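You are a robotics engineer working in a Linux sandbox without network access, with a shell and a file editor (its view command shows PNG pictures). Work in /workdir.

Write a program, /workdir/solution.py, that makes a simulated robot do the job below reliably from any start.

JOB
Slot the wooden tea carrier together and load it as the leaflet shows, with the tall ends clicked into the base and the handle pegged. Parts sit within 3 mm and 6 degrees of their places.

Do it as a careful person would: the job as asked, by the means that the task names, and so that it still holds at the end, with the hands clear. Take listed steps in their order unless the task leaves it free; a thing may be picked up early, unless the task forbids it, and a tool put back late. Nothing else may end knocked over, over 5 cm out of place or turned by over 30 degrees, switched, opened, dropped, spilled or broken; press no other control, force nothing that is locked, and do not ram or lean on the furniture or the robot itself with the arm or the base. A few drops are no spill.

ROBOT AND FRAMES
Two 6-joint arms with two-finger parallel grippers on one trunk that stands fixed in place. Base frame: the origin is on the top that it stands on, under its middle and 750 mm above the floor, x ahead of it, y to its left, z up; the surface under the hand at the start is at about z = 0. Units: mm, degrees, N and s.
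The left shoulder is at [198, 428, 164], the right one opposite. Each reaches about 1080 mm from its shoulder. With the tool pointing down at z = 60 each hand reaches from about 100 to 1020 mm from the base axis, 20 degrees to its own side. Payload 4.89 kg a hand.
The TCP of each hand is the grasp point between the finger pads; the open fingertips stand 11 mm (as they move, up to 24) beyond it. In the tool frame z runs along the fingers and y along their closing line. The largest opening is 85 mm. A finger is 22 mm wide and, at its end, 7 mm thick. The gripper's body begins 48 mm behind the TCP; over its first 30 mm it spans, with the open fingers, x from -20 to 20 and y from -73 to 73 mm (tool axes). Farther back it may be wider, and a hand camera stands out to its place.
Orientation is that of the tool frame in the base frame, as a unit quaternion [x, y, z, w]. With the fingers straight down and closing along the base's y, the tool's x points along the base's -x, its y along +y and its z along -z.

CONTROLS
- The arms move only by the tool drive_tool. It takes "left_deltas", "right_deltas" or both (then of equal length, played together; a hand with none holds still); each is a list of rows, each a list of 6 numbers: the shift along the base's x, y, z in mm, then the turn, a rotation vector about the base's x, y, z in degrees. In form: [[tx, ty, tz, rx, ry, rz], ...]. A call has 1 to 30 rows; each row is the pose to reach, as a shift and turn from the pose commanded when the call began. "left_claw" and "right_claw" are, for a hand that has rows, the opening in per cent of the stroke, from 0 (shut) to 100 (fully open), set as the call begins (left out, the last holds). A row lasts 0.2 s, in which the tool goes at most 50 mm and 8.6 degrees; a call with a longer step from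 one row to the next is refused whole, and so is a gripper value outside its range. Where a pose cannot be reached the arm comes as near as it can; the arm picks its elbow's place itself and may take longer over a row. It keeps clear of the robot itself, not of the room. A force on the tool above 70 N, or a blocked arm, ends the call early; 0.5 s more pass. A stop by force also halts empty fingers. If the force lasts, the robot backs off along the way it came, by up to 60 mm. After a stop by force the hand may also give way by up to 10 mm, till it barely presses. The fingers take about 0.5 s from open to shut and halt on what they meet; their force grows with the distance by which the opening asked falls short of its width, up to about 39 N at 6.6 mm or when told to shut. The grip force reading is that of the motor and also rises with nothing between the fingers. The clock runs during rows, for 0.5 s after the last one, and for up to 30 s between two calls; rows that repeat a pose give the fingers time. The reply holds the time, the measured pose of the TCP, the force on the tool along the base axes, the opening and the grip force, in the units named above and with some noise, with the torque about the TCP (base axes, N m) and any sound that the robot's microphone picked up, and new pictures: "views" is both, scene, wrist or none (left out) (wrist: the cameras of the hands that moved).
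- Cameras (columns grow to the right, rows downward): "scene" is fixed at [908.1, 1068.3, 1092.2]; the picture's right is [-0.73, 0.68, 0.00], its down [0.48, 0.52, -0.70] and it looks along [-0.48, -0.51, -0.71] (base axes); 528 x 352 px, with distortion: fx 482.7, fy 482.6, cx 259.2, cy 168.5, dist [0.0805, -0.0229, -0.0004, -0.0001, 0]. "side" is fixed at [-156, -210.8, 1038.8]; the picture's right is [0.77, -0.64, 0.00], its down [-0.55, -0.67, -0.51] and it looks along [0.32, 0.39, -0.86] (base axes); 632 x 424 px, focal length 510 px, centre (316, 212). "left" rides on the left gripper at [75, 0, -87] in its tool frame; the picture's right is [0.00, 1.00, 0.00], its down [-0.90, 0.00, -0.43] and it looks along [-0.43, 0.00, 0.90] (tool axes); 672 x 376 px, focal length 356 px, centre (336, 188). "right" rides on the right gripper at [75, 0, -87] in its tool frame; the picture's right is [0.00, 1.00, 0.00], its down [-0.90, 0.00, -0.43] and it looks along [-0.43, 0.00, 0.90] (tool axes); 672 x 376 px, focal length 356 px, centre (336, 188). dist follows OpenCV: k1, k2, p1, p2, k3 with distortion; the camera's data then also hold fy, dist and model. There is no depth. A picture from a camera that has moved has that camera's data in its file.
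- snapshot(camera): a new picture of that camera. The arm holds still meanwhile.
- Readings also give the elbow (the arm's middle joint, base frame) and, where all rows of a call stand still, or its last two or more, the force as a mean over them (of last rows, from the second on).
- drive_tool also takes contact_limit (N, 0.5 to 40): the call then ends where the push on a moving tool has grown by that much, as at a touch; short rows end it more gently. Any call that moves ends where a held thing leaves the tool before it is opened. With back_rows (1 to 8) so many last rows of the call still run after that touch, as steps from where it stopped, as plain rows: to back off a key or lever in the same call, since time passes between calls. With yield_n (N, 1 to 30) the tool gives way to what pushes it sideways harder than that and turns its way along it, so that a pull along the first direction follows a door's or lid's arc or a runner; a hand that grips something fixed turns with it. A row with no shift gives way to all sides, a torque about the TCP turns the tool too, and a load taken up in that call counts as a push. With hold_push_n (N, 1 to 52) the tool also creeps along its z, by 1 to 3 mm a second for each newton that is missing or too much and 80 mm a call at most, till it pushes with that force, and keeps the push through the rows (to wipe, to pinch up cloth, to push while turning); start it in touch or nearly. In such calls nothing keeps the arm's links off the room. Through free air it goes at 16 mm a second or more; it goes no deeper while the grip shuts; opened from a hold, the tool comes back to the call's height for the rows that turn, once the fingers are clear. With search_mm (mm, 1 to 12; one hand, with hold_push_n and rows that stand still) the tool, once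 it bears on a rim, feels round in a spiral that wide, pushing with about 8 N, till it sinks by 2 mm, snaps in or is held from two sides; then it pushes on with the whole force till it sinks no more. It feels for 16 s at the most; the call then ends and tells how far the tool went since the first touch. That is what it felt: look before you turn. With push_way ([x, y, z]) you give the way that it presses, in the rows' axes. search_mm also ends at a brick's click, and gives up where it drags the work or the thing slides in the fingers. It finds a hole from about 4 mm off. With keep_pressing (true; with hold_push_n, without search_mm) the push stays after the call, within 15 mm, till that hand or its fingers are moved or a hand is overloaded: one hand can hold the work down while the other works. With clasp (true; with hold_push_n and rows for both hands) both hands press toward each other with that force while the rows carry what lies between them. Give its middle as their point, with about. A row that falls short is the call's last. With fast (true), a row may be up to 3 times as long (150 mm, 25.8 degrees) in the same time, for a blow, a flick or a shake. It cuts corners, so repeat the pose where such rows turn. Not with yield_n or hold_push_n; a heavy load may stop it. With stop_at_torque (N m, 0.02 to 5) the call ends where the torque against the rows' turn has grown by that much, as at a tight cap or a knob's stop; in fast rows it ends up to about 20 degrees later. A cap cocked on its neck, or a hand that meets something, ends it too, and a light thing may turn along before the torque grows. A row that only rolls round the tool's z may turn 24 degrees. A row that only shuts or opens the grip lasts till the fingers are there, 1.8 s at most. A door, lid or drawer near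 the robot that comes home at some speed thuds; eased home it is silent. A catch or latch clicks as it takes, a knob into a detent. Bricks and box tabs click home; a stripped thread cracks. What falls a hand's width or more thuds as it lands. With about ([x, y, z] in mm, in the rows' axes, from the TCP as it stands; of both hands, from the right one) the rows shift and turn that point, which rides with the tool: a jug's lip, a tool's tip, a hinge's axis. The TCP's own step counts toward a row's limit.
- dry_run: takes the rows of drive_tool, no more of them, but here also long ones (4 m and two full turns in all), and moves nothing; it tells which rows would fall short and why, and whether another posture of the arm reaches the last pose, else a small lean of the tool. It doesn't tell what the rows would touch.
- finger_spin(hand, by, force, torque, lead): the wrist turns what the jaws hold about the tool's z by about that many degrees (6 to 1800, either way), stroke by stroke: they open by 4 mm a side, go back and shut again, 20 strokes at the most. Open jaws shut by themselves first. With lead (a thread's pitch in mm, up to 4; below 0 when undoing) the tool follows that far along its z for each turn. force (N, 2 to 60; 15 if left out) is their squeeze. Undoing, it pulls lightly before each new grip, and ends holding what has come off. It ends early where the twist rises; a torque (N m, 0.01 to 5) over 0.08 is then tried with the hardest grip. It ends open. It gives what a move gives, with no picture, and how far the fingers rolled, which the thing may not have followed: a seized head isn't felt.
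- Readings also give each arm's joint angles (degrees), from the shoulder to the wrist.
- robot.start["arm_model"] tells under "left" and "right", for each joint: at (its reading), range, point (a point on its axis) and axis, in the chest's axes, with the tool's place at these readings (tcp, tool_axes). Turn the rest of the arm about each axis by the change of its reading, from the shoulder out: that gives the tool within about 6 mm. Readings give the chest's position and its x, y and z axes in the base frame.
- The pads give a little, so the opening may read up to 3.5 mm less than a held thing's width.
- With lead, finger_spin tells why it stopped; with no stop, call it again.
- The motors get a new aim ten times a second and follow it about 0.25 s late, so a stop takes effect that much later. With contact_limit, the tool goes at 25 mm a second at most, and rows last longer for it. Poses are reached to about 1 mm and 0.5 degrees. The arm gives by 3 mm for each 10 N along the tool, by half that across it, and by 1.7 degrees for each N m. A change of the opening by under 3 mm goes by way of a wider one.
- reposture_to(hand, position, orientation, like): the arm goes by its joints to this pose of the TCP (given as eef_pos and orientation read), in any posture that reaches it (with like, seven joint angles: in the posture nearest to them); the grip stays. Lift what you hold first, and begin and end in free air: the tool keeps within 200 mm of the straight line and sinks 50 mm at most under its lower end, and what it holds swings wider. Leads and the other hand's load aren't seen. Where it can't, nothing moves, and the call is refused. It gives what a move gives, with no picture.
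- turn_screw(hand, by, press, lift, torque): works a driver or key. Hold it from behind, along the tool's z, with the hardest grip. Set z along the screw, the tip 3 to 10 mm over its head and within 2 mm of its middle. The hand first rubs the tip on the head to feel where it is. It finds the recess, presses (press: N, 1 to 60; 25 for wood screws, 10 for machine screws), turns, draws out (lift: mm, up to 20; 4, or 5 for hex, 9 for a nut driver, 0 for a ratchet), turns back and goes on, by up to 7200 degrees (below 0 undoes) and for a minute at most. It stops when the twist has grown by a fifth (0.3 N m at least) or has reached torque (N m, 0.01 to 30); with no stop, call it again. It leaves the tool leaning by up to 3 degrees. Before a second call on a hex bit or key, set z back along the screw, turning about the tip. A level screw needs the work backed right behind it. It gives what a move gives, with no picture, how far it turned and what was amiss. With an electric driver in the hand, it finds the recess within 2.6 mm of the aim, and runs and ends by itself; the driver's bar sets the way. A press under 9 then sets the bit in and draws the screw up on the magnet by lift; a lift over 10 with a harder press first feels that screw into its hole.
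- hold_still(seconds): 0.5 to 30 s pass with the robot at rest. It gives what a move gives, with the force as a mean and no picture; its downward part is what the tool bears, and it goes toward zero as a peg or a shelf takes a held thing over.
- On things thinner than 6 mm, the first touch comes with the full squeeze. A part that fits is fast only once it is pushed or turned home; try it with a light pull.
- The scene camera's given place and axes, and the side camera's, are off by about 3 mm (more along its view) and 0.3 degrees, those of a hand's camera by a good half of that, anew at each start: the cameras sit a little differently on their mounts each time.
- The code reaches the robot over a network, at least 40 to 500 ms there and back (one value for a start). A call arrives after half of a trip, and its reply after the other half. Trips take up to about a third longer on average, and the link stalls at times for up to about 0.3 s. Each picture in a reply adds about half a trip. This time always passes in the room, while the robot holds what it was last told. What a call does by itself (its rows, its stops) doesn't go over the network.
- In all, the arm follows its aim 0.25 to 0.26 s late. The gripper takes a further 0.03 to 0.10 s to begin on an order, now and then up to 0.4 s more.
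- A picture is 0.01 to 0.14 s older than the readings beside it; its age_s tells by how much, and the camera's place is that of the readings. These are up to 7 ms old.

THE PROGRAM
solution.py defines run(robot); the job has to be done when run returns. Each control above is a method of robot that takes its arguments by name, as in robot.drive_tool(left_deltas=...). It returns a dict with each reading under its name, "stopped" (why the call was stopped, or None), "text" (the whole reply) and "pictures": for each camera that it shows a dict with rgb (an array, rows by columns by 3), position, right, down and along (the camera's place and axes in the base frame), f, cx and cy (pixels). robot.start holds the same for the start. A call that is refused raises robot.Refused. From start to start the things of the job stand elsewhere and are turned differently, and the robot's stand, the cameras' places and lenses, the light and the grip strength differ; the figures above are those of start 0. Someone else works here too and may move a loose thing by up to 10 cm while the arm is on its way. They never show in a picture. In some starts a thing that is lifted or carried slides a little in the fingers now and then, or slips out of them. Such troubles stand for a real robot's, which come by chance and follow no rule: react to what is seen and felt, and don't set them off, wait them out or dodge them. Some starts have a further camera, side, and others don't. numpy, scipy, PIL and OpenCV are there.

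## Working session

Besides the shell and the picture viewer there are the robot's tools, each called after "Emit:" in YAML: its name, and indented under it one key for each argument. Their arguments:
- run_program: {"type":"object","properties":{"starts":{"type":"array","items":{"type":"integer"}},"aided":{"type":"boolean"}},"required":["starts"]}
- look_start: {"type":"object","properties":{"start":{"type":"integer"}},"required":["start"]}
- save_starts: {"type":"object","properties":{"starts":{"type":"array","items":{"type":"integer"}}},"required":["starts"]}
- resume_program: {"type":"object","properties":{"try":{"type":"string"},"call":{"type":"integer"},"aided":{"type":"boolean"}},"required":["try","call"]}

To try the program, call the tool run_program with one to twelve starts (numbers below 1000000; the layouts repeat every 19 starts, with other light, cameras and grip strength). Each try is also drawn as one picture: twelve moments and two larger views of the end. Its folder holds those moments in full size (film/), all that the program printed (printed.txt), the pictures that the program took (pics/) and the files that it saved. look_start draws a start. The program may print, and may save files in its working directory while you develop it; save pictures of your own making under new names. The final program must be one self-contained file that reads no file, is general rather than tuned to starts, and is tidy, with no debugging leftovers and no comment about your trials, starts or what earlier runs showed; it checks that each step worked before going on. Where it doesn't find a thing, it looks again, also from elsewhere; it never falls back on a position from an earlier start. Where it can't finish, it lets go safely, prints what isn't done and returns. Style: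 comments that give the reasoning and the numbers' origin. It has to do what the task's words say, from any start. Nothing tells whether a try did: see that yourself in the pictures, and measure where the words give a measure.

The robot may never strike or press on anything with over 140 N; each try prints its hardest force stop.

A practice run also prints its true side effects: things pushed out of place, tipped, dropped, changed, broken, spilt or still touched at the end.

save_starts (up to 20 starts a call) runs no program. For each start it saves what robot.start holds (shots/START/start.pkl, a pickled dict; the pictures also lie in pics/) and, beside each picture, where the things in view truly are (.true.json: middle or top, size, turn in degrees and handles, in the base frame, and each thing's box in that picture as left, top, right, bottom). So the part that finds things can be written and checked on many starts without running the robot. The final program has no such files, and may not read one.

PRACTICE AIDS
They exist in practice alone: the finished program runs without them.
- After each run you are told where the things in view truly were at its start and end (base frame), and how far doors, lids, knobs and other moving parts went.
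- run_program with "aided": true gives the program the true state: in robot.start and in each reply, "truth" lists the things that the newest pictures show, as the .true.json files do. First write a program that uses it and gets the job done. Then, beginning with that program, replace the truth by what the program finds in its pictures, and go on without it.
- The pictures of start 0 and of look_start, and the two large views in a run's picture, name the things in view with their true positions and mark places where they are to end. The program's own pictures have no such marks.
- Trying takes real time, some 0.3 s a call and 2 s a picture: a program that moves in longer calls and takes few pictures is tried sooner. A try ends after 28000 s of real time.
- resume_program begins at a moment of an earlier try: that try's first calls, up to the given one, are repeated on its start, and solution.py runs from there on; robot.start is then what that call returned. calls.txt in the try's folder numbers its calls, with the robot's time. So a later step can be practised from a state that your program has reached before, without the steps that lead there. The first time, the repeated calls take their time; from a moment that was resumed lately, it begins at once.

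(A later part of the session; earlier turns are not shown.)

```bash
cd /workdir && wc -l src/*.py && cat src/a_geometry.py
```

```text
   403 src/a_geometry.py
   199 src/b_arms.py
   322 src/c_motion.py
   267 src/d_vision.py
   220 src/e_find.py
   233 src/f_eyes.py
   247 src/g_plan.py
   487 src/h_job.py
  2378 total
"""Slots the wooden tea carrier together and loads it, in the leaflet's order.

The hand cameras find the parts and fit their edge models. Each grasp and path is chosen with
a model of both arms and of what stands on the table. Joints are made by feel, because their
play (0.4 mm a side) is finer than the arms' steps, and each is checked before the next one.
Units: mm, degrees, N. A pose is a 4 x 4 matrix in the base frame unless it is named otherwise.
"""
import functools
import itertools

import cv2
import numpy as np
from scipy import ndimage
from scipy.spatial import cKDTree
from scipy.spatial.transform import Rotation

X, Y, Z = np.eye(3)


class Trouble(Exception):
    """A step did not work out; the text says what was seen or felt."""


class Missing(Trouble):
    """Things that belong together are not where they were believed to be."""

    def __init__(self, group, text=None):
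        super().__init__(text or f"the {group[0].name} is not where it was")
        self.group = group


class NoWay(Trouble):
    """No free way was found, or the robot would not follow it; nothing was touched."""


# ---------------------------------------------------------------------------------------------
# Poses
# ---------------------------------------------------------------------------------------------

def pose(x=0.0, y=0.0, z=0.0, yaw=0.0, pitch=0.0, roll=0.0):
    T = np.eye(4)
    T[:3, :3] = Rotation.from_euler("ZYX", [yaw, pitch, roll], degrees=True).as_matrix()
    T[:3, 3] = x, y, z
    return T


def inv(T):
    out = np.eye(4)
    out[:3, :3] = T[:3, :3].T
    out[:3, 3] = -T[:3, :3].T @ T[:3, 3]
    return out


def apply(T, points):
    return np.asarray(points, float) @ T[:3, :3].T + T[:3, 3]


def twist(step):
    """The pose for a shift and a rotation vector, six numbers."""
    T = np.eye(4)
    T[:3, :3] = Rotation.from_rotvec(step[3:], degrees=True).as_matrix()
    T[:3, 3] = step[:3]
    return T


def untwist(T):
    return np.r_[T[:3, 3], Rotation.from_matrix(T[:3, :3]).as_rotvec(degrees=True)]


def moved(T, shift):
    out = T.copy()
    out[:3, 3] += shift
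    return out


def delta(start, end):
    """The shift and turn in base axes from one pose to another: a row of drive_tool."""
    turn = Rotation.from_matrix(end[:3, :3] @ start[:3, :3].T)
    return np.r_[end[:3, 3] - start[:3, 3], turn.as_rotvec(degrees=True)]


def between(start, end, share):
    step = delta(start, end) * share
    T = twist(step)
    T[:3, :3] = T[:3, :3] @ start[:3, :3]
    T[:3, 3] += start[:3, 3]
    return T


def norm(v):
    return np.linalg.norm(v, axis=-1)


def unit(v):
    return v / np.maximum(norm(v), 1e-9)[..., None]


def yaw_of(T):
    return np.degrees(np.arctan2(T[1, 0], T[0, 0]))


def tilt_of(T):
    return np.degrees(np.arccos(np.clip(T[2, 2], -1, 1)))


def wrap(angle, period=360):
    return (angle + period / 2) % period - period / 2


def beads(start, end, spacing):
    """Evenly spaced points from start to end, both included."""
    start, end = np.array(start, float), np.array(end, float)
    return np.linspace(start, end, max(2, int(np.ceil(norm(end - start) / spacing)) + 1))


FINGERS_DOWN = pose(pitch=180)  # the tool's z down and its camera on the side of -x


def tool_at(x, y, z, yaw=0.0, lean=0.0):
    """A tool pose. A lean above 0 points the fingers away from the camera's side."""
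    return pose(x, y, z, yaw, -lean) @ FINGERS_DOWN


# ---------------------------------------------------------------------------------------------
# Shapes: solids to keep clear of, balls for when they are carried, and edges to look for
# ---------------------------------------------------------------------------------------------

def lift_outline(points, axis, level):
    """Points of a flat outline in space; the outline's axes are the two other than `axis`."""
    return np.insert(np.asarray(points, float), axis, level, axis=1)


def outward_normals(outline):
    sides = np.roll(outline, -1, 0) - outline
    area = np.sum(outline[:, 0] * sides[:, 1] - outline[:, 1] * sides[:, 0])
    return unit(np.c_[sides[:, 1], -sides[:, 0]]) * np.sign(area)


class Solid:
    """A convex outline drawn out along one axis from low to high."""

    def __init__(self, outline, axis, low, high):
        outline = np.array(outline, float)
        sides = outward_normals(outline)
        self.normals = np.vstack([lift_outline(sides, axis, 0), np.eye(3)[axis], -np.eye(3)[axis]])
        self.offsets = np.r_[np.sum(sides * outline, 1), high, -low]
        self.corners = np.vstack([lift_outline(outline, axis, level) for level in (low, high)])

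    def distance(self, points):
        heights = points @ self.normals.T - self.offsets
        side, cap = heights[..., :-2].max(-1), heights[..., -2:].max(-1)
        outside = np.hypot(np.maximum(side, 0), np.maximum(cap, 0))
        return outside + np.minimum(np.maximum(side, cap), 0)

    def hides(self, eye, points, grow):
        """Whether the solid, grown all round, stands between the eye and each point."""
        room = self.offsets + grow - self.normals @ eye
        rate = (points - eye) @ self.normals.T
        rate[np.abs(rate) < 1e-9] = 1e-9
        reach = room / rate
        enter = np.where(rate < 0, reach, 0).max(1)
        leave = np.where(rate > 0, reach, 1).min(1)
        return np.maximum(enter, 0) < np.minimum(leave, 1)


def block(x0, x1, y0, y1, z0, z1):
    return Solid([(x0, y0), (x1, y0), (x1, y1), (x0, y1)], 2, z0, z1)


def drum(radius, z0, z1):
    angles = np.radians(np.arange(0, 360, 22.5))
    return Solid(radius * np.c_[np.cos(angles), np.sin(angles)], 2, z0, z1)


def mirrored(half):
    """An outline that is symmetric about its second axis, from its right half."""
    return list(half) + [(-a, b) for a, b in reversed(half)]


def outline_edges(outline, axis, low, high, hole=False):
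    """Edges of a drawn-out outline as (start, end, one face's normal, the other's)."""
    outline = np.array(outline, float)
    sides = lift_outline(outward_normals(outline), axis, 0) * (-1 if hole else 1)
    lower, upper = (lift_outline(outline, axis, level) for level in (low, high))
    cap, edges = np.eye(3)[axis], []
    for i in range(len(outline)):
        j = (i + 1) % len(outline)
        edges += [(lower[i], lower[j], sides[i], -cap), (upper[i], upper[j], sides[i], cap)]
        if sides[i] @ sides[j] < 0.8:
            edges.append((lower[j], upper[j], sides[i], sides[j]))
    return edges


class Shape:
    """A thing's form in its own frame, whose origin is the middle of its foot.

    edges are straight; rings are (x, radius, z, +1 for an outer or -1 for an inner rim, +1 if
    the flat face looks up); walls are (radius, z, radius, z) of turned surfaces, which show
    only their contour.
    """

    def __init__(self, name, solids, balls=(), edges=(), rings=(), walls=(), pitch=4.0):
        self.name, self.solids, self.walls = name, solids, walls
        self.balls = np.array(balls, float).reshape(-1, 4)
        corners = np.vstack([solid.corners for solid in solids])
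        self.low, self.high = corners.min(0), corners.max(0)
        self.middle, self.radius = (self.low + self.high) / 2, norm(self.high - self.low) / 2
        self.round = len(walls) > 0
        rows = []  # point, tangent, two normals, number of the edge
        for number, (start, end, first, second) in enumerate(edges):
            start, end = np.array(start, float), np.array(end, float)
            length = norm(end - start)
            along = (end - start) / length
            if length >= 5:  # shorter edges drown in the blur of their corners
                spacing = pitch if length > 20 else 1.5
                rows += [np.r_[point, along, first, second, number]
                         for point in beads(start + 2 * along, end - 2 * along, spacing)]
        for number, (x, radius, z, outer, up) in enumerate(rings, len(edges)):
            for a in np.linspace(0, 2 * np.pi, int(np.clip(2.5 * radius, 20, 56)), False):
                out = np.array([np.cos(a), np.sin(a), 0])
                rows.append(np.r_[radius * out + (x, 0, z), np.cross(Z, out), outer * out, up * Z,
                                  number])
        self.samples = np.array(rows).reshape(-1, 13)

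    def distance(self, points):
        return np.min([solid.distance(points) for solid in self.solids], 0)

    def edges_seen_from(self, eye):
        """Points, tangents and edge numbers of the edges that face the eye (own frame)."""
        s = self.samples
        sight = unit(eye - s[:, :3])
        s = s[np.maximum(np.sum(sight * s[:, 6:9], 1), np.sum(sight * s[:, 9:12], 1)) > 0.05]
        parts = [s[:, [0, 1, 2, 3, 4, 5, 12]]]
        away, heading = max(norm(eye[:2]), 1e-6), np.arctan2(eye[1], eye[0])
        for number, (r0, z0, r1, z1) in enumerate(self.walls):
            # The contour lies where the wall's normal is square to the line of sight.
            slope = (r1 - r0) / (z1 - z0)
            cosine = (r0 + slope * (eye[2] - z0)) / away
            for side in (-1, 1) if abs(cosine) < 0.95 else ():
                a = heading + side * np.arccos(cosine)
                ends = [np.array([r * np.cos(a), r * np.sin(a), z]) for r, z in ((r0, z0), (r1, z1))]
                points = beads(*ends, 2.5)
                tail = np.r_[unit(ends[1] - ends[0]), -3 * number - side - 2]
                parts.append(np.c_[points, np.tile(tail, (len(points), 1))])
        s = np.vstack(parts)
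        return s[:, :3], s[:, 3:6], s[:, 6]


def balls_along(path, radius, spacing):
    return [(*point, radius) for start, end in zip(path, path[1:])
            for point in beads(start, end, spacing)]


# The kit's sizes, measured on hand-camera pictures redrawn on a millimetre grid.
BASE_TOP, GROOVE_FLOOR = 18.0, 8.0
END_GROOVE, CROSS_GROOVE, RAIL_NOTCH = 114.0, 38.0, 74.0  # from the carrier's middle
WINDOW = 115.0     # the middle of a tall end's 20 x 16 window above its foot
PEG_HOLE = 130.0   # from the bar's middle
PEG_SHAFT = 24.0   # the length of a peg below its head
RACK_FLOOR, BAR_REST = 5.0, 24.0  # where boards stand in their racks and the bar lies on its own


def notched(level, depth, places):
    """Outline points, toward -x, of 9 mm notches with 2.5 mm chamfers; depth < 0 cuts down."""
    lip = np.sign(depth) * 2.5
    return [(x + dx, level + dz) for x in sorted(places, reverse=True) for dx, dz in (
        (7, 0), (4.5, lip), (4.5, depth), (-4.5, depth), (-4.5, lip), (-7, 0))]


def board(name, outline, pieces, holes=()):
    """An 8 mm board along x. The solid pieces are convex and leave the notches filled."""
    edges = outline_edges(outline, 1, -4, 4)
    for hole in holes:
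        edges += outline_edges(hole, 1, -4, 4, hole=True)
    balls = []
    for piece in pieces:
        piece = np.array(piece, float)
        inner = lift_outline(piece - 4 * np.sign(piece - piece.mean(0)), 1, 0)
        balls += balls_along([*inner, inner[0]], 4.5, 14)
    return Shape(name, [Solid(piece, 1, -4, 4) for piece in pieces], balls, edges)


def plain_board(name, half, height, top=(), bottom=()):
    outline = ([(half, 0), (half, height)] + notched(height, -21, top)
               + [(-half, height), (-half, 0)] + notched(0, 21.5, bottom)[::-1])
    return board(name, outline, [mirrored([(half, 0), (half, height)])])


def tall_end():
    neck = [(25, 100), (22.5, 125), (19.5, 131), (13, 134)]
    outline = mirrored([(90, 0), (90, 52)] + notched(52, -21, [RAIL_NOTCH]) + [(55, 52)] + neck)
    pieces = [mirrored([(90, 0), (90, 52)]), mirrored([(55, 52), (25, 100)]), mirrored(neck)]
    return board("tall end", outline, pieces, [mirrored([(10, WINDOW - 8), (10, WINDOW + 8)])])


def grooved_base():
    def top_edges(x, half_x, half_y, hole):
        outline = [(x + a * half_x, b * half_y) for a, b in ((-1, -1), (1, -1), (1, 1), (-1, 1))]
        edges = outline_edges(outline, 2, 0, BASE_TOP, hole)
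        return [edge for edge in edges if min(edge[0][2], edge[1][2]) > 0]

    edges = top_edges(0, 134, 98, False)
    for x in (-END_GROOVE, -CROSS_GROOVE, CROSS_GROOVE, END_GROOVE):
        edges += top_edges(x, 4.5, 90.6, True)
    rim = [(x, y, 10) for x, y in ((-125, -89), (125, -89), (125, 89), (-125, 89), (-125, -89))]
    return Shape("base", [block(-134, 134, -98, 98, 0, BASE_TOP)], balls_along(rim, 9.5, 12), edges)


def handle_bar():
    outline = mirrored([(146, -9), (149, -6), (149, 6), (146, 9)])
    edges = outline_edges(outline, 2, 0, 14)
    edges = [edge for edge in edges if max(abs(edge[0][0]), abs(edge[1][0])) < 149]
    for end in (-1, 1):  # the tips are chamfered by 3 mm all round
        edges += [((149 * end, -6, z), (149 * end, 6, z), end * X, up * Z)
                  for z, up in ((11, 1), (3, -1))]
        edges += [((149 * end, 6 * side, 3), (149 * end, 6 * side, 11), end * X, side * Y)
                  for side in (-1, 1)]
    return Shape("handle bar", [block(-146, 146, -9, 9, 0, 14)],
                 balls_along([(-141, 0, 7), (141, 0, 7)], 9, 12), edges,
                 rings=[(x, 4.4, 14, -1, 1) for x in (-PEG_HOLE, PEG_HOLE)])


def rack(name, half_x, half_y, height):
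    outline = mirrored([(half_x, -half_y), (half_x, half_y)])
    edges = [edge for edge in outline_edges(outline, 2, 0, height) if edge[3][2] > 0]
    return Shape(name, [block(-half_x, half_x, -half_y, half_y, 0, height)], edges=edges)


def leaflet():
    """420 x 300 mm, leaning back at 60 degrees over a foot 200 deep; origin under its lower edge."""
    corners = [(0, -210, 2), (0, 210, 2), (150, 210, 262), (150, -210, 262)]
    face = np.array([-0.866, 0, 0.5])
    edges = [(corners[i - 1], corners[i], face, face) for i in range(4)]
    return Shape("leaflet", [Solid([(0, 0), (200, 0), (152, 262), (149, 262)], 1, -210, 210)],
                 edges=edges, pitch=8)


def turned(name, steps, rings, walls, edges=()):
    """A round thing; steps are (radius, z0, z1) of the drums that make it up."""
    balls = []
    for radius, z0, z1 in steps:
        small = min(radius, 6.0, (z1 - z0) / 2)
        count = 1 if small == radius else int(np.ceil(radius / 2))
        for a in np.linspace(0, 2 * np.pi, count, False):
            foot = (radius - small) * np.array([np.cos(a), np.sin(a), 0])
            balls += balls_along([foot + (z0 + small) * Z, foot + (z1 - small) * Z], small, 16)
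    return Shape(name, [drum(*step) for step in steps], balls, edges,
                 [(0, *ring) for ring in rings], walls)


def creamer():
    """A belly under a flared rim, which is drawn out toward +x for the spout."""
    edges = []
    for side in (-1, 1):  # the rim shows as a bright line with two edges
        rim = [(28 + side, -2.5), (28 + side, 2.5)] + [
            (21.6 + 1.2 * side) * np.array([np.cos(a), np.sin(a)]) for a in np.radians(np.linspace(44, 316, 15))]
        edges += [edge for edge in outline_edges(rim, 2, 0, 74, hole=side < 0) if edge[3][2] > 0]
    return turned("creamer", [(26.5, 0, 42), (22.5, 42, 74)], [],
                  [(26.5, 9, 26.5, 22), (26, 29, 21, 48)], edges)


BASE, TALL_END, BAR, LEAFLET = grooved_base(), tall_end(), handle_bar(), leaflet()
CROSS = plain_board("cross board", 90, 52, top=(-RAIL_NOTCH, 0, RAIL_NOTCH))
CENTRE = plain_board("centre board", 108, 42, bottom=(-CROSS_GROOVE, CROSS_GROOVE))
RAIL = plain_board("side rail", 128, 42,
                   bottom=(-END_GROOVE, -CROSS_GROOVE, CROSS_GROOVE, END_GROOVE))
END_RACK, RAIL_RACK = rack("end rack", 99, 77, 18), rack("rail rack", 135, 57, 18)
BAR_RACK = rack("bar rack", 110, 36, BAR_REST)
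PEG = turned("peg", [(3.7, 0, PEG_SHAFT), (7.5, PEG_SHAFT, 50)],
             [(6.8, 49, 1, 1), (7.3, PEG_SHAFT + 0.5, 1, -1), (2.2, 0, 1, -1)],
             [(7.5, 25, 7.5, 46), (3.7, 5, 3.7, 20)])
CUP = turned("cup", [(22, 0, 20), (25.5, 20, 40), (27.5, 40, 68)],
             [(27.5, 68, 1, 1), (24.3, 68, -1, 1)], [(22.5, 4, 27.3, 40), (27.5, 44, 27.5, 65)])
POT = turned("sugar pot", [(27, 0, 58)],
             [(27, 58, 1, 1), (23.5, 58, -1, 1), (26.5, 1.5, 1, -1)], [(27, 5, 27, 55)])
CREAMER = creamer()
LID = turned("lid", [(27, 0, 10), (7.5, 10, 27)],
             [(27, 6.5, 1, 1), (7.3, 26, 1, 1)], [(7.5, 15, 7.5, 24)])

# The camera mast between the arms: foot, bracket and pole.
MAST = Shape("mast", [drum(56, 0, 75), block(-120, 80, -34, 34, 70, 112),
                      Solid([(-21, 100), (15, 100), (-210, 1050), (-246, 1050)], 1, -18, 18)])


class Thing:
    """Something on the table, in a hand or in the carrier, and where it is believed to be."""

    def __init__(self, shape, at):
        self.shape, self.pose = shape, at
        self.name = shape.name
        self.group = [self]  # the things that it stands in or with, itself included

    @property
    def middle(self):
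        return apply(self.pose, self.shape.middle)

    def leave(self):
        self.group.remove(self)
        self.group = [self]

    def join(self, host):
        self.group = host.group
        self.group.append(self)
```

```bash
cd /workdir && cat src/b_arms.py src/c_motion.py
```

```text
# ---------------------------------------------------------------------------------------------
# The arms: kinematics and room
# ---------------------------------------------------------------------------------------------

OPEN = 85.0  # the full stroke


def fingertip(gap):
    """How far the tips stand beyond the TCP: the pads swing on 57 mm links, from 24 to 11."""
    return 24 - 54.6 * (1 - np.sqrt(1 - ((gap / 2 - 5.2) / 57.15) ** 2))


def linkage(gap):
    """(y, z) in the tool frame of one finger's root, outer pivot and knuckle."""
    tip = fingertip(gap)
    knuckle = np.interp(gap, (0, 30, OPEN), (56, 61, 65)), -np.interp(gap, (0, 30, OPEN), (63, 72, 86))
    return (gap / 2 + 8, tip - 42), (gap / 2 + 26, tip - 50), knuckle


@functools.cache
def hand_balls(gap):
    """The gripper with its camera as balls in the tool frame, from its silhouettes."""
    tip, (root, pivot, knuckle) = fingertip(gap), linkage(gap)
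    balls = [(0, y, z, 20) for y, z in ((-7, -68), (7, -68), (-22, -80), (22, -80))]
    balls += [(25 * np.cos(a), 25 * np.sin(a), -111, 15) for a in np.arange(8) * np.pi / 4]
    balls += [(0, 0, -135, 40), (81, 0, -97, 20), (60, 0, -108, 10), (46, 0, -115, 10),
              (-39, 0, -95, 19), (-39, 0, -108, 19)]
    for side in (-1, 1):
        for x in (-7.5, 0, 7.5):
            y = side * (gap / 2 + 3.6)
            balls += balls_along([(x, y, tip - 3.6), (x, y, tip - 33)], 3.6, 8)
        for x in (-1, 1):
            y = side * (gap / 2 + 9)
            balls += balls_along([(4 * x, y, tip - 11), (4 * x, y, tip - 34)], 4.7, 8)
            path = [(8.5 * x, side * y, z) for y, z in ((18, -66), root, pivot, knuckle)]
            balls += balls_along(path, 8.5, 14)
    return np.array(balls, float)


@functools.cache
def hand_shape(gap):
    """The gripper as solids in the tool frame, for what it hides."""
    tip, (root, pivot, knuckle) = fingertip(gap), linkage(gap)
    solids = [block(-20, 20, -28, 28, -100, -48), drum(38, -200, -97)]
    for side in (-1, 1):
        def piece(points, half):
            points = np.array(points, np.float32) * np.float32([side, 1])
            return Solid(cv2.convexHull(points)[:, 0], 0, -half, half)

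        inner = gap / 2
        solids += [piece([(inner, tip), (inner + 7, tip), (inner, tip - 38), (inner + 7, tip - 38)], 11),
                   piece([(inner + y, tip - z) for y in (7, 14) for z in (5, 45)], 8),
                   piece([np.add(point, (y, z)) for point in ((18, -66), root, pivot, knuckle)
                          for y in (-7, 7) for z in (-7, 7)], 18)]
    return Shape("hand", solids)


class Arm:
    """One arm: its joints, its gripper and what that holds."""

    def __init__(self, name, model, chest):
        self.name, self.side = name, 1 if name == "right" else -1
        points = np.array(model["point"]) + chest
        self.hub = np.round(points[0])  # on the first axis, level with the shoulder
        across = unit(points[1] - points[0])
        self.offsets = (points[[1, 3, 5]] - points[0]) @ across  # upper arm, forearm, wrist
        self.upper = np.sqrt(norm(points[3] - points[1]) ** 2 - np.diff(self.offsets)[0] ** 2)
        self.fore = norm(points[4] - points[3])
        tcp, fingers = np.array(model["tcp"]) + chest, np.array(model["tool_axes"][2])
        self.tool_length = (tcp - points[5]) @ fingers
        self.wrist = norm(tcp - self.tool_length * fingers - points[5])
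        # Limits with 4 degrees to spare, and away from the stretched elbow and the straight
        # wrist, where small tool moves need large joint moves.
        self.limits = np.delete(np.array(model["range"]), 2, 0) + (4, -4)
        self.limits[2, 0], self.limits[4] = 18, (25, 155)
        self.q, self.tool, self.gap = np.zeros(6), np.eye(4), OPEN
        self.held, self.grip = None, None  # a thing, and its pose in the tool frame
        self.lens = np.eye(4)              # the reported camera in the tool frame
        self.eye = np.eye(4)               # the true camera in the frame of the reported one
        self.level = 0.0                   # what to add to the heights that this arm reports

    def frames(self, q):
        """The joints' places, the shoulder's side and the tool's poses for rows of angles."""
        a = np.radians(np.atleast_2d(q)).T[:, :, None]
        ahead = np.cos(a[0]) * X + self.side * np.sin(a[0]) * Y
        across = self.side * np.cross(Z, ahead)

        def toward(angle):
            return np.sin(angle) * ahead + np.cos(angle) * Z

        elbow = self.hub + self.upper * toward(a[1])
        wrist1 = elbow + self.fore * toward(a[1] + a[2])
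        link = toward(a[1] + a[2] - a[3] + np.pi / 2)
        wrist2 = wrist1 + self.offsets[2] * across
        wrist3 = wrist2 + self.wrist * link
        z = np.sin(a[4]) * toward(a[1] + a[2] - a[3] + np.pi) + np.cos(a[4]) * across
        x = -np.cos(a[5]) * link - self.side * np.sin(a[5]) * np.cross(z, link)
        tools = np.tile(np.eye(4), (len(x), 1, 1))
        tools[:, :3] = np.stack([x, np.cross(z, x), z, wrist3 + self.tool_length * z], 2)
        return (elbow, wrist1, wrist2, wrist3, link, ahead, across), tools

    def tools(self, q):
        return self.frames(q)[1]

    def solve(self, tools):
        """Joint angles in the elbow-up posture for tool poses; NaN where there are none."""
        tools = np.asarray(tools).reshape(-1, 4, 4)
        x, z = tools[:, :3, 0], tools[:, :3, 2]
        w = tools[:, :3, 3] - self.tool_length * z - self.hub
        with np.errstate(invalid="ignore", divide="ignore"):
            share = self.offsets[2] / norm(w[:, :2])
            share[share > 0.85] = np.nan  # the first joint would have to race here
            heading = np.arctan2(w[:, 1], w[:, 0]) - self.side * np.arcsin(share)
            ahead = np.c_[np.cos(heading), np.sin(heading), 0 * heading]
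            bend = np.arccos(np.sum(z * self.side * np.cross(Z, ahead), 1))
            pitch = np.arctan2(-np.sum(z * ahead, 1), -z[:, 2])
            link = np.cos(pitch)[:, None] * ahead - np.sin(pitch)[:, None] * Z
            w = w - self.wrist * link
            out, up = np.sum(w * ahead, 1), w[:, 2]
            elbow = np.arccos((out ** 2 + up ** 2 - self.upper ** 2 - self.fore ** 2)
                              / (2 * self.upper * self.fore))
            shoulder = np.arctan2(out, up) - np.arctan2(self.fore * np.sin(elbow),
                                                        self.upper + self.fore * np.cos(elbow))
            roll = np.arctan2(-self.side * np.sum(x * np.cross(z, link), 1), -np.sum(x * link, 1))
            q = np.degrees(np.c_[self.side * heading, shoulder, elbow, shoulder + elbow - pitch,
                                 bend, roll])
            q[:, 0] = wrap(q[:, 0])
            q[~np.all((q > self.limits[:, 0]) & (q < self.limits[:, 1]), 1)] = np.nan
        return q

    def link_balls(self, q):
        """Balls of the column, upper arm, forearm and wrist for rows of angles, and the tools.

        The radii are those of the housings and tubes as the scene camera shows them; toward the
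        elbow they are 20 mm more, since the robot's own guard keeps that much further off there.
        """
        (elbow, wrist1, wrist2, wrist3, link, ahead, across), tools = self.frames(q)
        hub, z = self.hub + 0 * elbow, tools[:, :3, 2]
        outer, inner = self.offsets[0] * across, self.offsets[1] * across

        def row(start, end, radius, count):
            centres = np.linspace(start, end, count, axis=1)
            return np.concatenate([centres, np.full((len(centres), count, 1), radius)], 2)

        cap = [row(hub + outer + 46 * across + 38 * (np.cos(a) * ahead + np.sin(a) * Z),
                   hub, 22, 1) for a in np.arange(8) * np.pi / 4]
        groups = ([row(hub * (1, 1, 0), hub * (1, 1, 0), 77, 1),
                   row(hub * (1, 1, 0.3), hub + 10 * Z, 64, 5)],
                  [row(hub + 0.5 * outer, hub + outer, 62, 3), *cap,
                   row(hub + outer, elbow + outer, np.linspace(50, 74, 13)[:, None], 13),
                   row(elbow + 1.1 * outer, elbow + inner, 74, 5)],
                  [row(elbow + inner, wrist1 + inner, 42, 13),
                   row(elbow + inner, 0.8 * elbow + 0.2 * wrist1 + inner, 56, 3)],
                  [row(wrist1 - 20 * across, wrist2, 44, 6), row(wrist2 - 22 * link, wrist3, 44, 5),
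                   row(wrist3 - 22 * z, wrist3 + 80 * z, 43, 5)])
        return [np.concatenate(group, 1) for group in groups], tools

    def carried_balls(self, tools, gap, load=None):
        """Balls of the gripper and of its load, (shape, pose in the tool frame), at tool poses."""
        def place(balls):
            centres = balls[:, :3] @ tools[:, :3, :3].transpose(0, 2, 1) + tools[:, None, :3, 3]
            return np.concatenate([centres, np.tile(balls[:, 3:], (len(tools), 1, 1))], 2)

        held = np.zeros((0, 4))
        if load:
            held = np.c_[apply(load[1], load[0].balls[:, :3]), load[0].balls[:, 3]]
        return place(hand_balls(round(gap))), place(held)

    @property
    def load(self):
        return (self.held.shape, self.grip) if self.held else None

    def all_balls(self, q):
        links, tools = self.link_balls(q)
        return np.concatenate([*links, *self.carried_balls(tools, self.gap, self.load)], 1)[0]


def gaps_between(first, second):
    """The least gap, for each configuration, between two sets of balls."""
    if not first.shape[-2] or not second.shape[-2]:
        return np.full(len(first), np.inf)
    a, b = first[..., :3], second[..., :3]
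    squares = (np.sum(a * a, -1)[..., None] + np.sum(b * b, -1)[..., None, :]
               - 2 * a @ np.swapaxes(b, -1, -2))
    gaps = np.sqrt(np.maximum(squares, 0)) - first[..., 3:] - second[..., None, :, 3]
    return gaps.min((-1, -2))


def gaps_to(things, balls, enough=60.0):
    """The least gap, for each configuration, from balls to things; exact up to `enough`."""
    gaps = np.full(balls.shape[:2], enough)
    for thing in things:
        near = norm(balls[..., :3] - thing.middle) - balls[..., 3] < thing.shape.radius + enough
        if near.any():
            found = thing.shape.distance(apply(inv(thing.pose), balls[near][:, :3]))
            gaps[near] = np.minimum(gaps[near], found - balls[near][:, 3])
    return gaps.min(1, initial=enough)


# ---------------------------------------------------------------------------------------------
# Moving
# ---------------------------------------------------------------------------------------------

ROW_SHIFT, ROW_TURN = 45.0, 8.0  # a little under what a row may do
TRAVEL_MARGIN = 20.0   # to things, for fast moves: these cut corners by some 10 mm
ROBOT_MARGIN = 26.0    # the robot's own guard stops the arm at about 20 mm by this model
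OVER_ALL = 165.0       # above the tallest thing that somebody may move (a tall end, 142)
TUCKED = -20, 55, 35, 90, 0  # the joints after the first: the hand 640 high, 220 from the column
TABLE_X = -90.0, 680.0  # a load stays over this part of the table, in case it slips

# Where the arms do not go: the chairs behind the table and the wall beyond it.
KEEP_OUT = [Thing(Shape("chairs", [block(-900, -260, -1200, 1200, -300, 200)]), np.eye(4)),
            Thing(Shape("wall", [block(860, 1200, -1500, 1500, -300, 1500)]), np.eye(4)),
            Thing(MAST, np.eye(4))]
GROUND = Thing(Shape("table", [block(-130, 700, -900, 900, -30, 0)]), np.eye(4))


def sweep(poses, shift=12.0, turn=4.0):
    """Poses close enough together to check the straight runs between the given ones."""
    out = [poses[0]]
    for start, end in zip(poses, poses[1:]):
        step = delta(start, end)
        count = int(np.ceil(max(norm(step[:3]) / shift, norm(step[3:]) / turn, 1)))
        out += [between(start, end, (i + 1) / count) for i in range(count)]
    return np.array(out)


def camera_pose(picture):
    T = np.eye(4)
    T[:3] = np.array([picture[key] for key in ("right", "down", "along", "position")]).T
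    T[:3, :3] = Rotation.from_matrix(T[:3, :3]).as_matrix()
    return T


def eased(length):
    """Shares of a run that is `length` full rows long; it starts and ends with short rows."""
    count = int(np.ceil(length + min(1.6, 3 * length) + 1e-6))
    steps = np.minimum(0.25 + 0.4 * np.minimum(np.arange(count), np.arange(count)[::-1]), 1)
    while steps.sum() < length:
        steps = np.insert(steps, len(steps) // 2, 1.0)
    return np.cumsum(steps) / steps.sum()


class Run:
    """Straight runs of the tool close to things, with the opening and the load that it has.

    `gripped` may touch the fingers, and `bearing` may touch the load.
    """

    def __init__(self, poses, gap, load=None, gripped=(), bearing=(), margin=2.0):
        self.poses, self.gap, self.load = poses, gap, load
        self.gripped, self.bearing, self.margin = gripped, bearing, margin


class Rig:
    """The two arms among the things on the table."""

    def __init__(self, robot):
        self.robot, start = robot, robot.start
        chest = np.array(start["chest position"])
        self.arms = [Arm(name, start["arm_model"][name], chest) for name in ("left", "right")]
        self.things = []
        self.guesses = []  # solids to keep clear of where things are not yet found
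        self.robot_margin = ROBOT_MARGIN
        self.heard = []
        self.random = np.random.default_rng(0)
        self.read(start)
        for arm in self.arms:
            arm.aim = arm.tool
            arm.lens = inv(arm.tool) @ camera_pose(start["pictures"][arm.name])

    def other(self, arm):
        return self.arms[arm is self.arms[0]]

    def read(self, reply):
        for arm in self.arms:
            arm.tool = np.eye(4)
            arm.tool[:3, :3] = Rotation.from_quat(reply[arm.name + "_orientation"]).as_matrix()
            arm.tool[:3, 3] = reply[arm.name + "_eef_pos"] + arm.level * Z
            arm.q = np.delete(reply[arm.name + "_joint angles"], 2)
            arm.gap = min(reply[arm.name + "_finger_gap"], OPEN)
            arm.force = np.array(reply[arm.name + "_force"])
            arm.torque = np.array(reply[arm.name + "_wrist_torque"])
            if arm.held:
                arm.held.pose = arm.tool @ arm.grip
        return reply

    # --- room ---

    def slack(self, arm, q, run=None, partner=None):
        """For rows of angles, the clearance beyond what is needed; below 0 they are not free.

        Without a run, the hand is as it is now and needs room to travel. `partner` gives
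        the other arm's balls where it is not to be taken as it stands.
        """
        run = run or Run(None, arm.gap, arm.load, margin=TRAVEL_MARGIN)
        other = self.other(arm)
        (column, upper, fore, wrist), tools = arm.link_balls(q)
        hand, load = arm.carried_balls(tools, run.gap, run.load)
        links, end = np.concatenate([upper, fore, wrist], 1), np.concatenate([hand, load], 1)
        moving = np.concatenate([links, end], 1)
        things = [thing for thing in self.things + self.guesses if thing not in (arm.held, other.held)]
        partner = other.all_balls(other.q) if partner is None else partner
        gaps = [gaps_to(things, links) - 8,
                gaps_to([t for t in things if t not in run.gripped], hand) - run.margin,
                gaps_to([t for t in things if t not in (*run.gripped, *run.bearing)], load)
                - run.margin,
                gaps_to(KEEP_OUT, moving) - 15,
                gaps_between(end, np.concatenate([column, upper], 1)) - self.robot_margin,
                gaps_between(np.concatenate([fore, wrist], 1), column) - self.robot_margin,
                gaps_between(end, fore) - 10,
                gaps_between(moving, partner) - self.robot_margin,
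                (links[..., 2] - links[..., 3]).min(1) - 20,
                (hand[..., 2] - hand[..., 3]).min(1) - min(run.margin, 10) + 1]
        if run.load:
            middle = (tools @ run.load[1])[:, 0] @ np.r_[run.load[0].middle, 1]
            gaps += [middle - TABLE_X[0], TABLE_X[1] - middle]
            if not run.bearing:
                gaps.append((load[..., 2] - load[..., 3]).min(1) - run.margin)
        return np.min(gaps, 0)

    def room_for(self, arm, runs, partner=None, down_to=0.0):
        """The least slack along the runs, or the first found below `down_to`; -inf where the arm
        cannot follow them."""
        angles = [arm.solve(sweep(run.poses)) for run in runs]
        if any(np.isnan(q).any() or np.abs(np.diff(q, axis=0)).max(initial=0) > 40 for q in angles):
            return -np.inf
        least = np.inf
        for run, q in zip(runs, angles):
            for part in (q[-1:], q[:-1]):  # the end is the likeliest to be tight
                if len(part) and least >= down_to:
                    least = min(least, self.slack(arm, part, run, partner).min())
        return least

    def post(self, arm):
        """The balls of an arm that stay where they are however it moves."""
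        return arm.link_balls(arm.q)[0][0][0]

    # --- planning ---

    def free(self, arm, path, allowance):
        """Whether a path of straight legs in joint space is free."""
        for start, end in zip(path, path[1:]):
            q = beads(start, end, 3.0)
            for part in (q[1::5], np.delete(q, np.s_[1::5], 0)):
                if not len(part):
                    continue
                # An end that is itself tight may be left or neared, but not made tighter.
                allowed = np.min([np.where(norm(part - at) < 25, spare, 0) for at, spare in allowance], 0)
                if (self.slack(arm, part) < allowed).any():
                    return False
        return True

    def route(self, arm, goal, wander):
        """Joint angles from here to the goal: straight, else up and over, else with the swing of
        the first joint apart, else by wandering."""
        start = arm.q
        allowance = [(q, min(self.slack(arm, q)[0] - 2, 0)) for q in (start, goal)]
        if self.free(arm, [start, goal], allowance):
            return [start, goal]
        ends = arm.tools(np.array([start, goal]))
        detours = [arm.solve([moved(T, max(height - T[2, 3], 0) * Z) for T in ends])
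                   for height in (300, 380, 460, 540)]
        detours += [[np.r_[start[0], goal[1:]]], [np.r_[goal[0], start[1:]]]]
        for detour in detours:
            path = [start, *detour, goal]
            if not np.isnan(detour).any() and self.free(arm, path, allowance):
                return path
        trees = [[start]], [[goal]]  # each entry is a path from the tree's root
        for turn in range(wander):
            heading, out = np.radians(self.random.uniform(-180, 180)), self.random.uniform(250, 700)
            spot = arm.hub + out * np.array([np.cos(heading), np.sin(heading), 0])
            q = arm.solve(tool_at(*spot[:2], self.random.uniform(250, 600),
                                  self.random.uniform(-180, 180)))[0]
            if np.isnan(q[0]) or self.slack(arm, q)[0] < 0:
                continue
            reached = []
            for tree in trees:
                near = sorted(tree, key=lambda path: norm(path[-1] - q))[:3]
                path = next((p for p in near if self.free(arm, [p[-1], q], allowance)), None)
                if path:
                    tree.append(path + [q])
                    reached.append(path)
            if len(reached) == 2:
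                return reached[0] + [q] + reached[1][::-1]
        return None

    def rests(self, arm):
        """Joint angles in which the idle arm can wait, the nearest first."""
        swings = sorted(range(-160, 161, 16), key=lambda swing: abs(swing - arm.q[0]))
        return [np.r_[swing, TUCKED] for swing in swings]

    def rests_for(self, arm, runs):
        """Yields the other arm's rests that leave this one room for the runs."""
        other = self.other(arm)
        links, tools = arm.link_balls(np.vstack([arm.solve(sweep(run.poses, 30, 10)) for run in runs]))
        balls = [np.concatenate([*links, *arm.carried_balls(tools, max(run.gap for run in runs))], 1)]
        balls += [arm.carried_balls(sweep(run.poses, 30, 10), run.gap, run.load)[1] for run in runs]
        for q in self.rests(other):
            partner = other.all_balls(q)
            if (all(gaps_between(some, partner).min() > self.robot_margin + 2 for some in balls)
                    and self.slack(other, q, partner=self.post(arm))[0] >= 0):
                yield q

    def way_to(self, arm, goal, rests, wander):
        """(arm, path) for the other arm to one of its rests, and for this one to the goal."""
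        other = self.other(arm)
        here = other.q
        for rest in rests:
            if rest is here or self.slack(other, rest)[0] >= 0:
                aside = [here] if rest is here else self.route(other, rest, wander // 4)
                if aside:
                    other.q = rest
                    path = self.route(arm, goal, wander)
                    other.q = here
                    if path:
                        return [(other, aside), (arm, path)]
                wander //= 2
        return None

    def travel(self, arm, target, runs=(), alone=False):
        """Takes the hand through free air to a pose. Unless it is to move alone, the other arm
        is tucked away where it leaves room for the way there and for the runs that follow."""
        goal, here = arm.solve(target)[0], arm.q
        runs = [*runs, Run([target], arm.gap, arm.load)]
        if self.room_for(arm, runs, None if alone else self.post(self.other(arm))) < 0:
            raise NoWay(f"no room for the {arm.name} hand at {target[:3, 3].round()}")
        rests = [self.other(arm).q] if alone else list(self.rests_for(arm, runs))
        # An arm that stands in the other's way steps aside first: low if it has a load to keep.
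        low = (-10, 95, 85, 90, here[5]) if arm.held else TUCKED
        steps = [] if alone else [np.r_[here[0] + swing, low] for swing in (0, -30, 30, -60, 60)]
        for step, wander in [(here, 0), *((q, 0) for q in steps), (here, 120)]:
            if step is here or abs(step[0]) < 160 and self.slack(arm, step)[0] >= 0:
                aside = [here] if step is here else self.route(arm, step, 0)
                arm.q = step
                paths = aside and self.way_to(arm, goal, rests, wander)
                arm.q = here
                if paths:
                    for mover, path in [(arm, aside), *paths]:
                        self.follow(mover, path)
                    return
        raise NoWay(f"no free way for the {arm.name} hand to {target[:3, 3].round()}")

    # --- driving ---

    def drive(self, arm, poses, opening=None, **options):
        """One call of drive_tool through the poses. Returns its reply."""
        options[arm.name + "_deltas"] = [delta(arm.aim, T).tolist() for T in poses]
        if opening is not None:
            options[arm.name + "_claw"] = float(np.clip(100 * opening / OPEN, 0, 100))
        try:
            reply = self.read(self.robot.drive_tool(**options))
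        except self.robot.Refused as refusal:
            raise NoWay(f"the robot refused a move: {refusal}") from refusal
        self.heard += [line for line in reply["text"].splitlines() if line.startswith("heard")]
        # Rows count from the pose last commanded. After a stop that is where the tool stands.
        arm.aim = poses[-1]
        if reply["stopped"] or "hold_push_n" in options or "out of reach" in reply["text"]:
            arm.aim = arm.tool
        for hand in self.arms:
            if hand.held and hand.gap < 2.5:  # the thinnest hold is 5.9 mm
                thing, hand.held = hand.held, None
                raise Missing([thing], f"the {thing.name} slipped out of the {hand.name} hand")
        return reply

    def drive_all(self, arm, poses):
        """Drives through free air; anything that stops the hand there is a trouble."""
        turn = sum(norm(delta(a, b)[3:]) for a, b in zip([arm.aim, *poses], poses))
        most = 30 if turn < 170 else 21  # a rotation vector stands for half a turn at most
        for part in np.array_split(np.array(poses), int(np.ceil(len(poses) / most))):
            reply = self.drive(arm, part)
            if reply["stopped"]:
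                raise Trouble(f"the {arm.name} hand was stopped on its way: {reply['stopped']}")
            if "out of reach" in reply["text"] and norm(delta(part[-1], arm.tool)) > 3:
                raise NoWay(f"the {arm.name} hand fell short of {part[-1][:3, 3].round()}")

    def follow(self, arm, path):
        poses = []
        for start, end in zip(path, path[1:]):
            if np.abs(end - start).max() < 0.6:
                continue
            tools = arm.tools(np.linspace(start, end, 40))
            steps = np.array([delta(a, b) for a, b in zip(tools, tools[1:])])
            rows = np.r_[0, np.cumsum(np.max([norm(steps[:, :3]) / ROW_SHIFT, norm(steps[:, 3:]) / ROW_TURN,
                                              np.full(39, np.abs(end - start).max() / 39 / 14)], 0))]
            shares = np.interp(eased(rows[-1]) * rows[-1], rows, np.linspace(0, 1, 40))
            poses += list(arm.tools(start + shares[:, None] * (end - start)))
        if poses:
            self.drive_all(arm, poses)

    def line(self, arm, *targets, speed=ROW_SHIFT):
        """Straight moves through free air, with rows of `speed` mm at most."""
        poses = []
        for start, end in zip([arm.aim, *targets], targets):
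            step = delta(start, end)
            length = max(norm(step[:3]) / speed, norm(step[3:]) / ROW_TURN, 0.01)
            poses += [between(start, end, share) for share in eased(length)]
        self.drive_all(arm, poses)

    def feel(self, arm, target, limit, step=4.0):
        """A slow straight move that ends at a touch of `limit` N. Returns whether it did."""
        move = delta(arm.aim, target)
        count = int(np.clip(np.ceil(max(norm(move[:3]) / step, norm(move[3:]) / 1.5)), 1, 30))
        rows = [between(arm.aim, target, (i + 1) / count) for i in range(count)]
        return bool(self.drive(arm, rows, contact_limit=limit)["stopped"])

    def settle(self, arm, target, point=(0, 0, 0), within=0.5):
        """Corrects the aim until a point that rides on the tool reads right. The joints stick
        and slip by about 0.7 mm, so three corrections do all that can be done."""
        for _ in range(3):
            off = apply(target, point) - apply(arm.tool, point)
            turn = delta(arm.tool, target)[3:]
            if norm(off) < within and norm(turn) < 0.3:
                break
            self.drive(arm, [target @ inv(arm.tool) @ arm.aim] * 2)

    def open(self, arm, gap):
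        if abs(arm.gap - gap) > 1.5:
            self.drive(arm, [arm.aim], gap)
```

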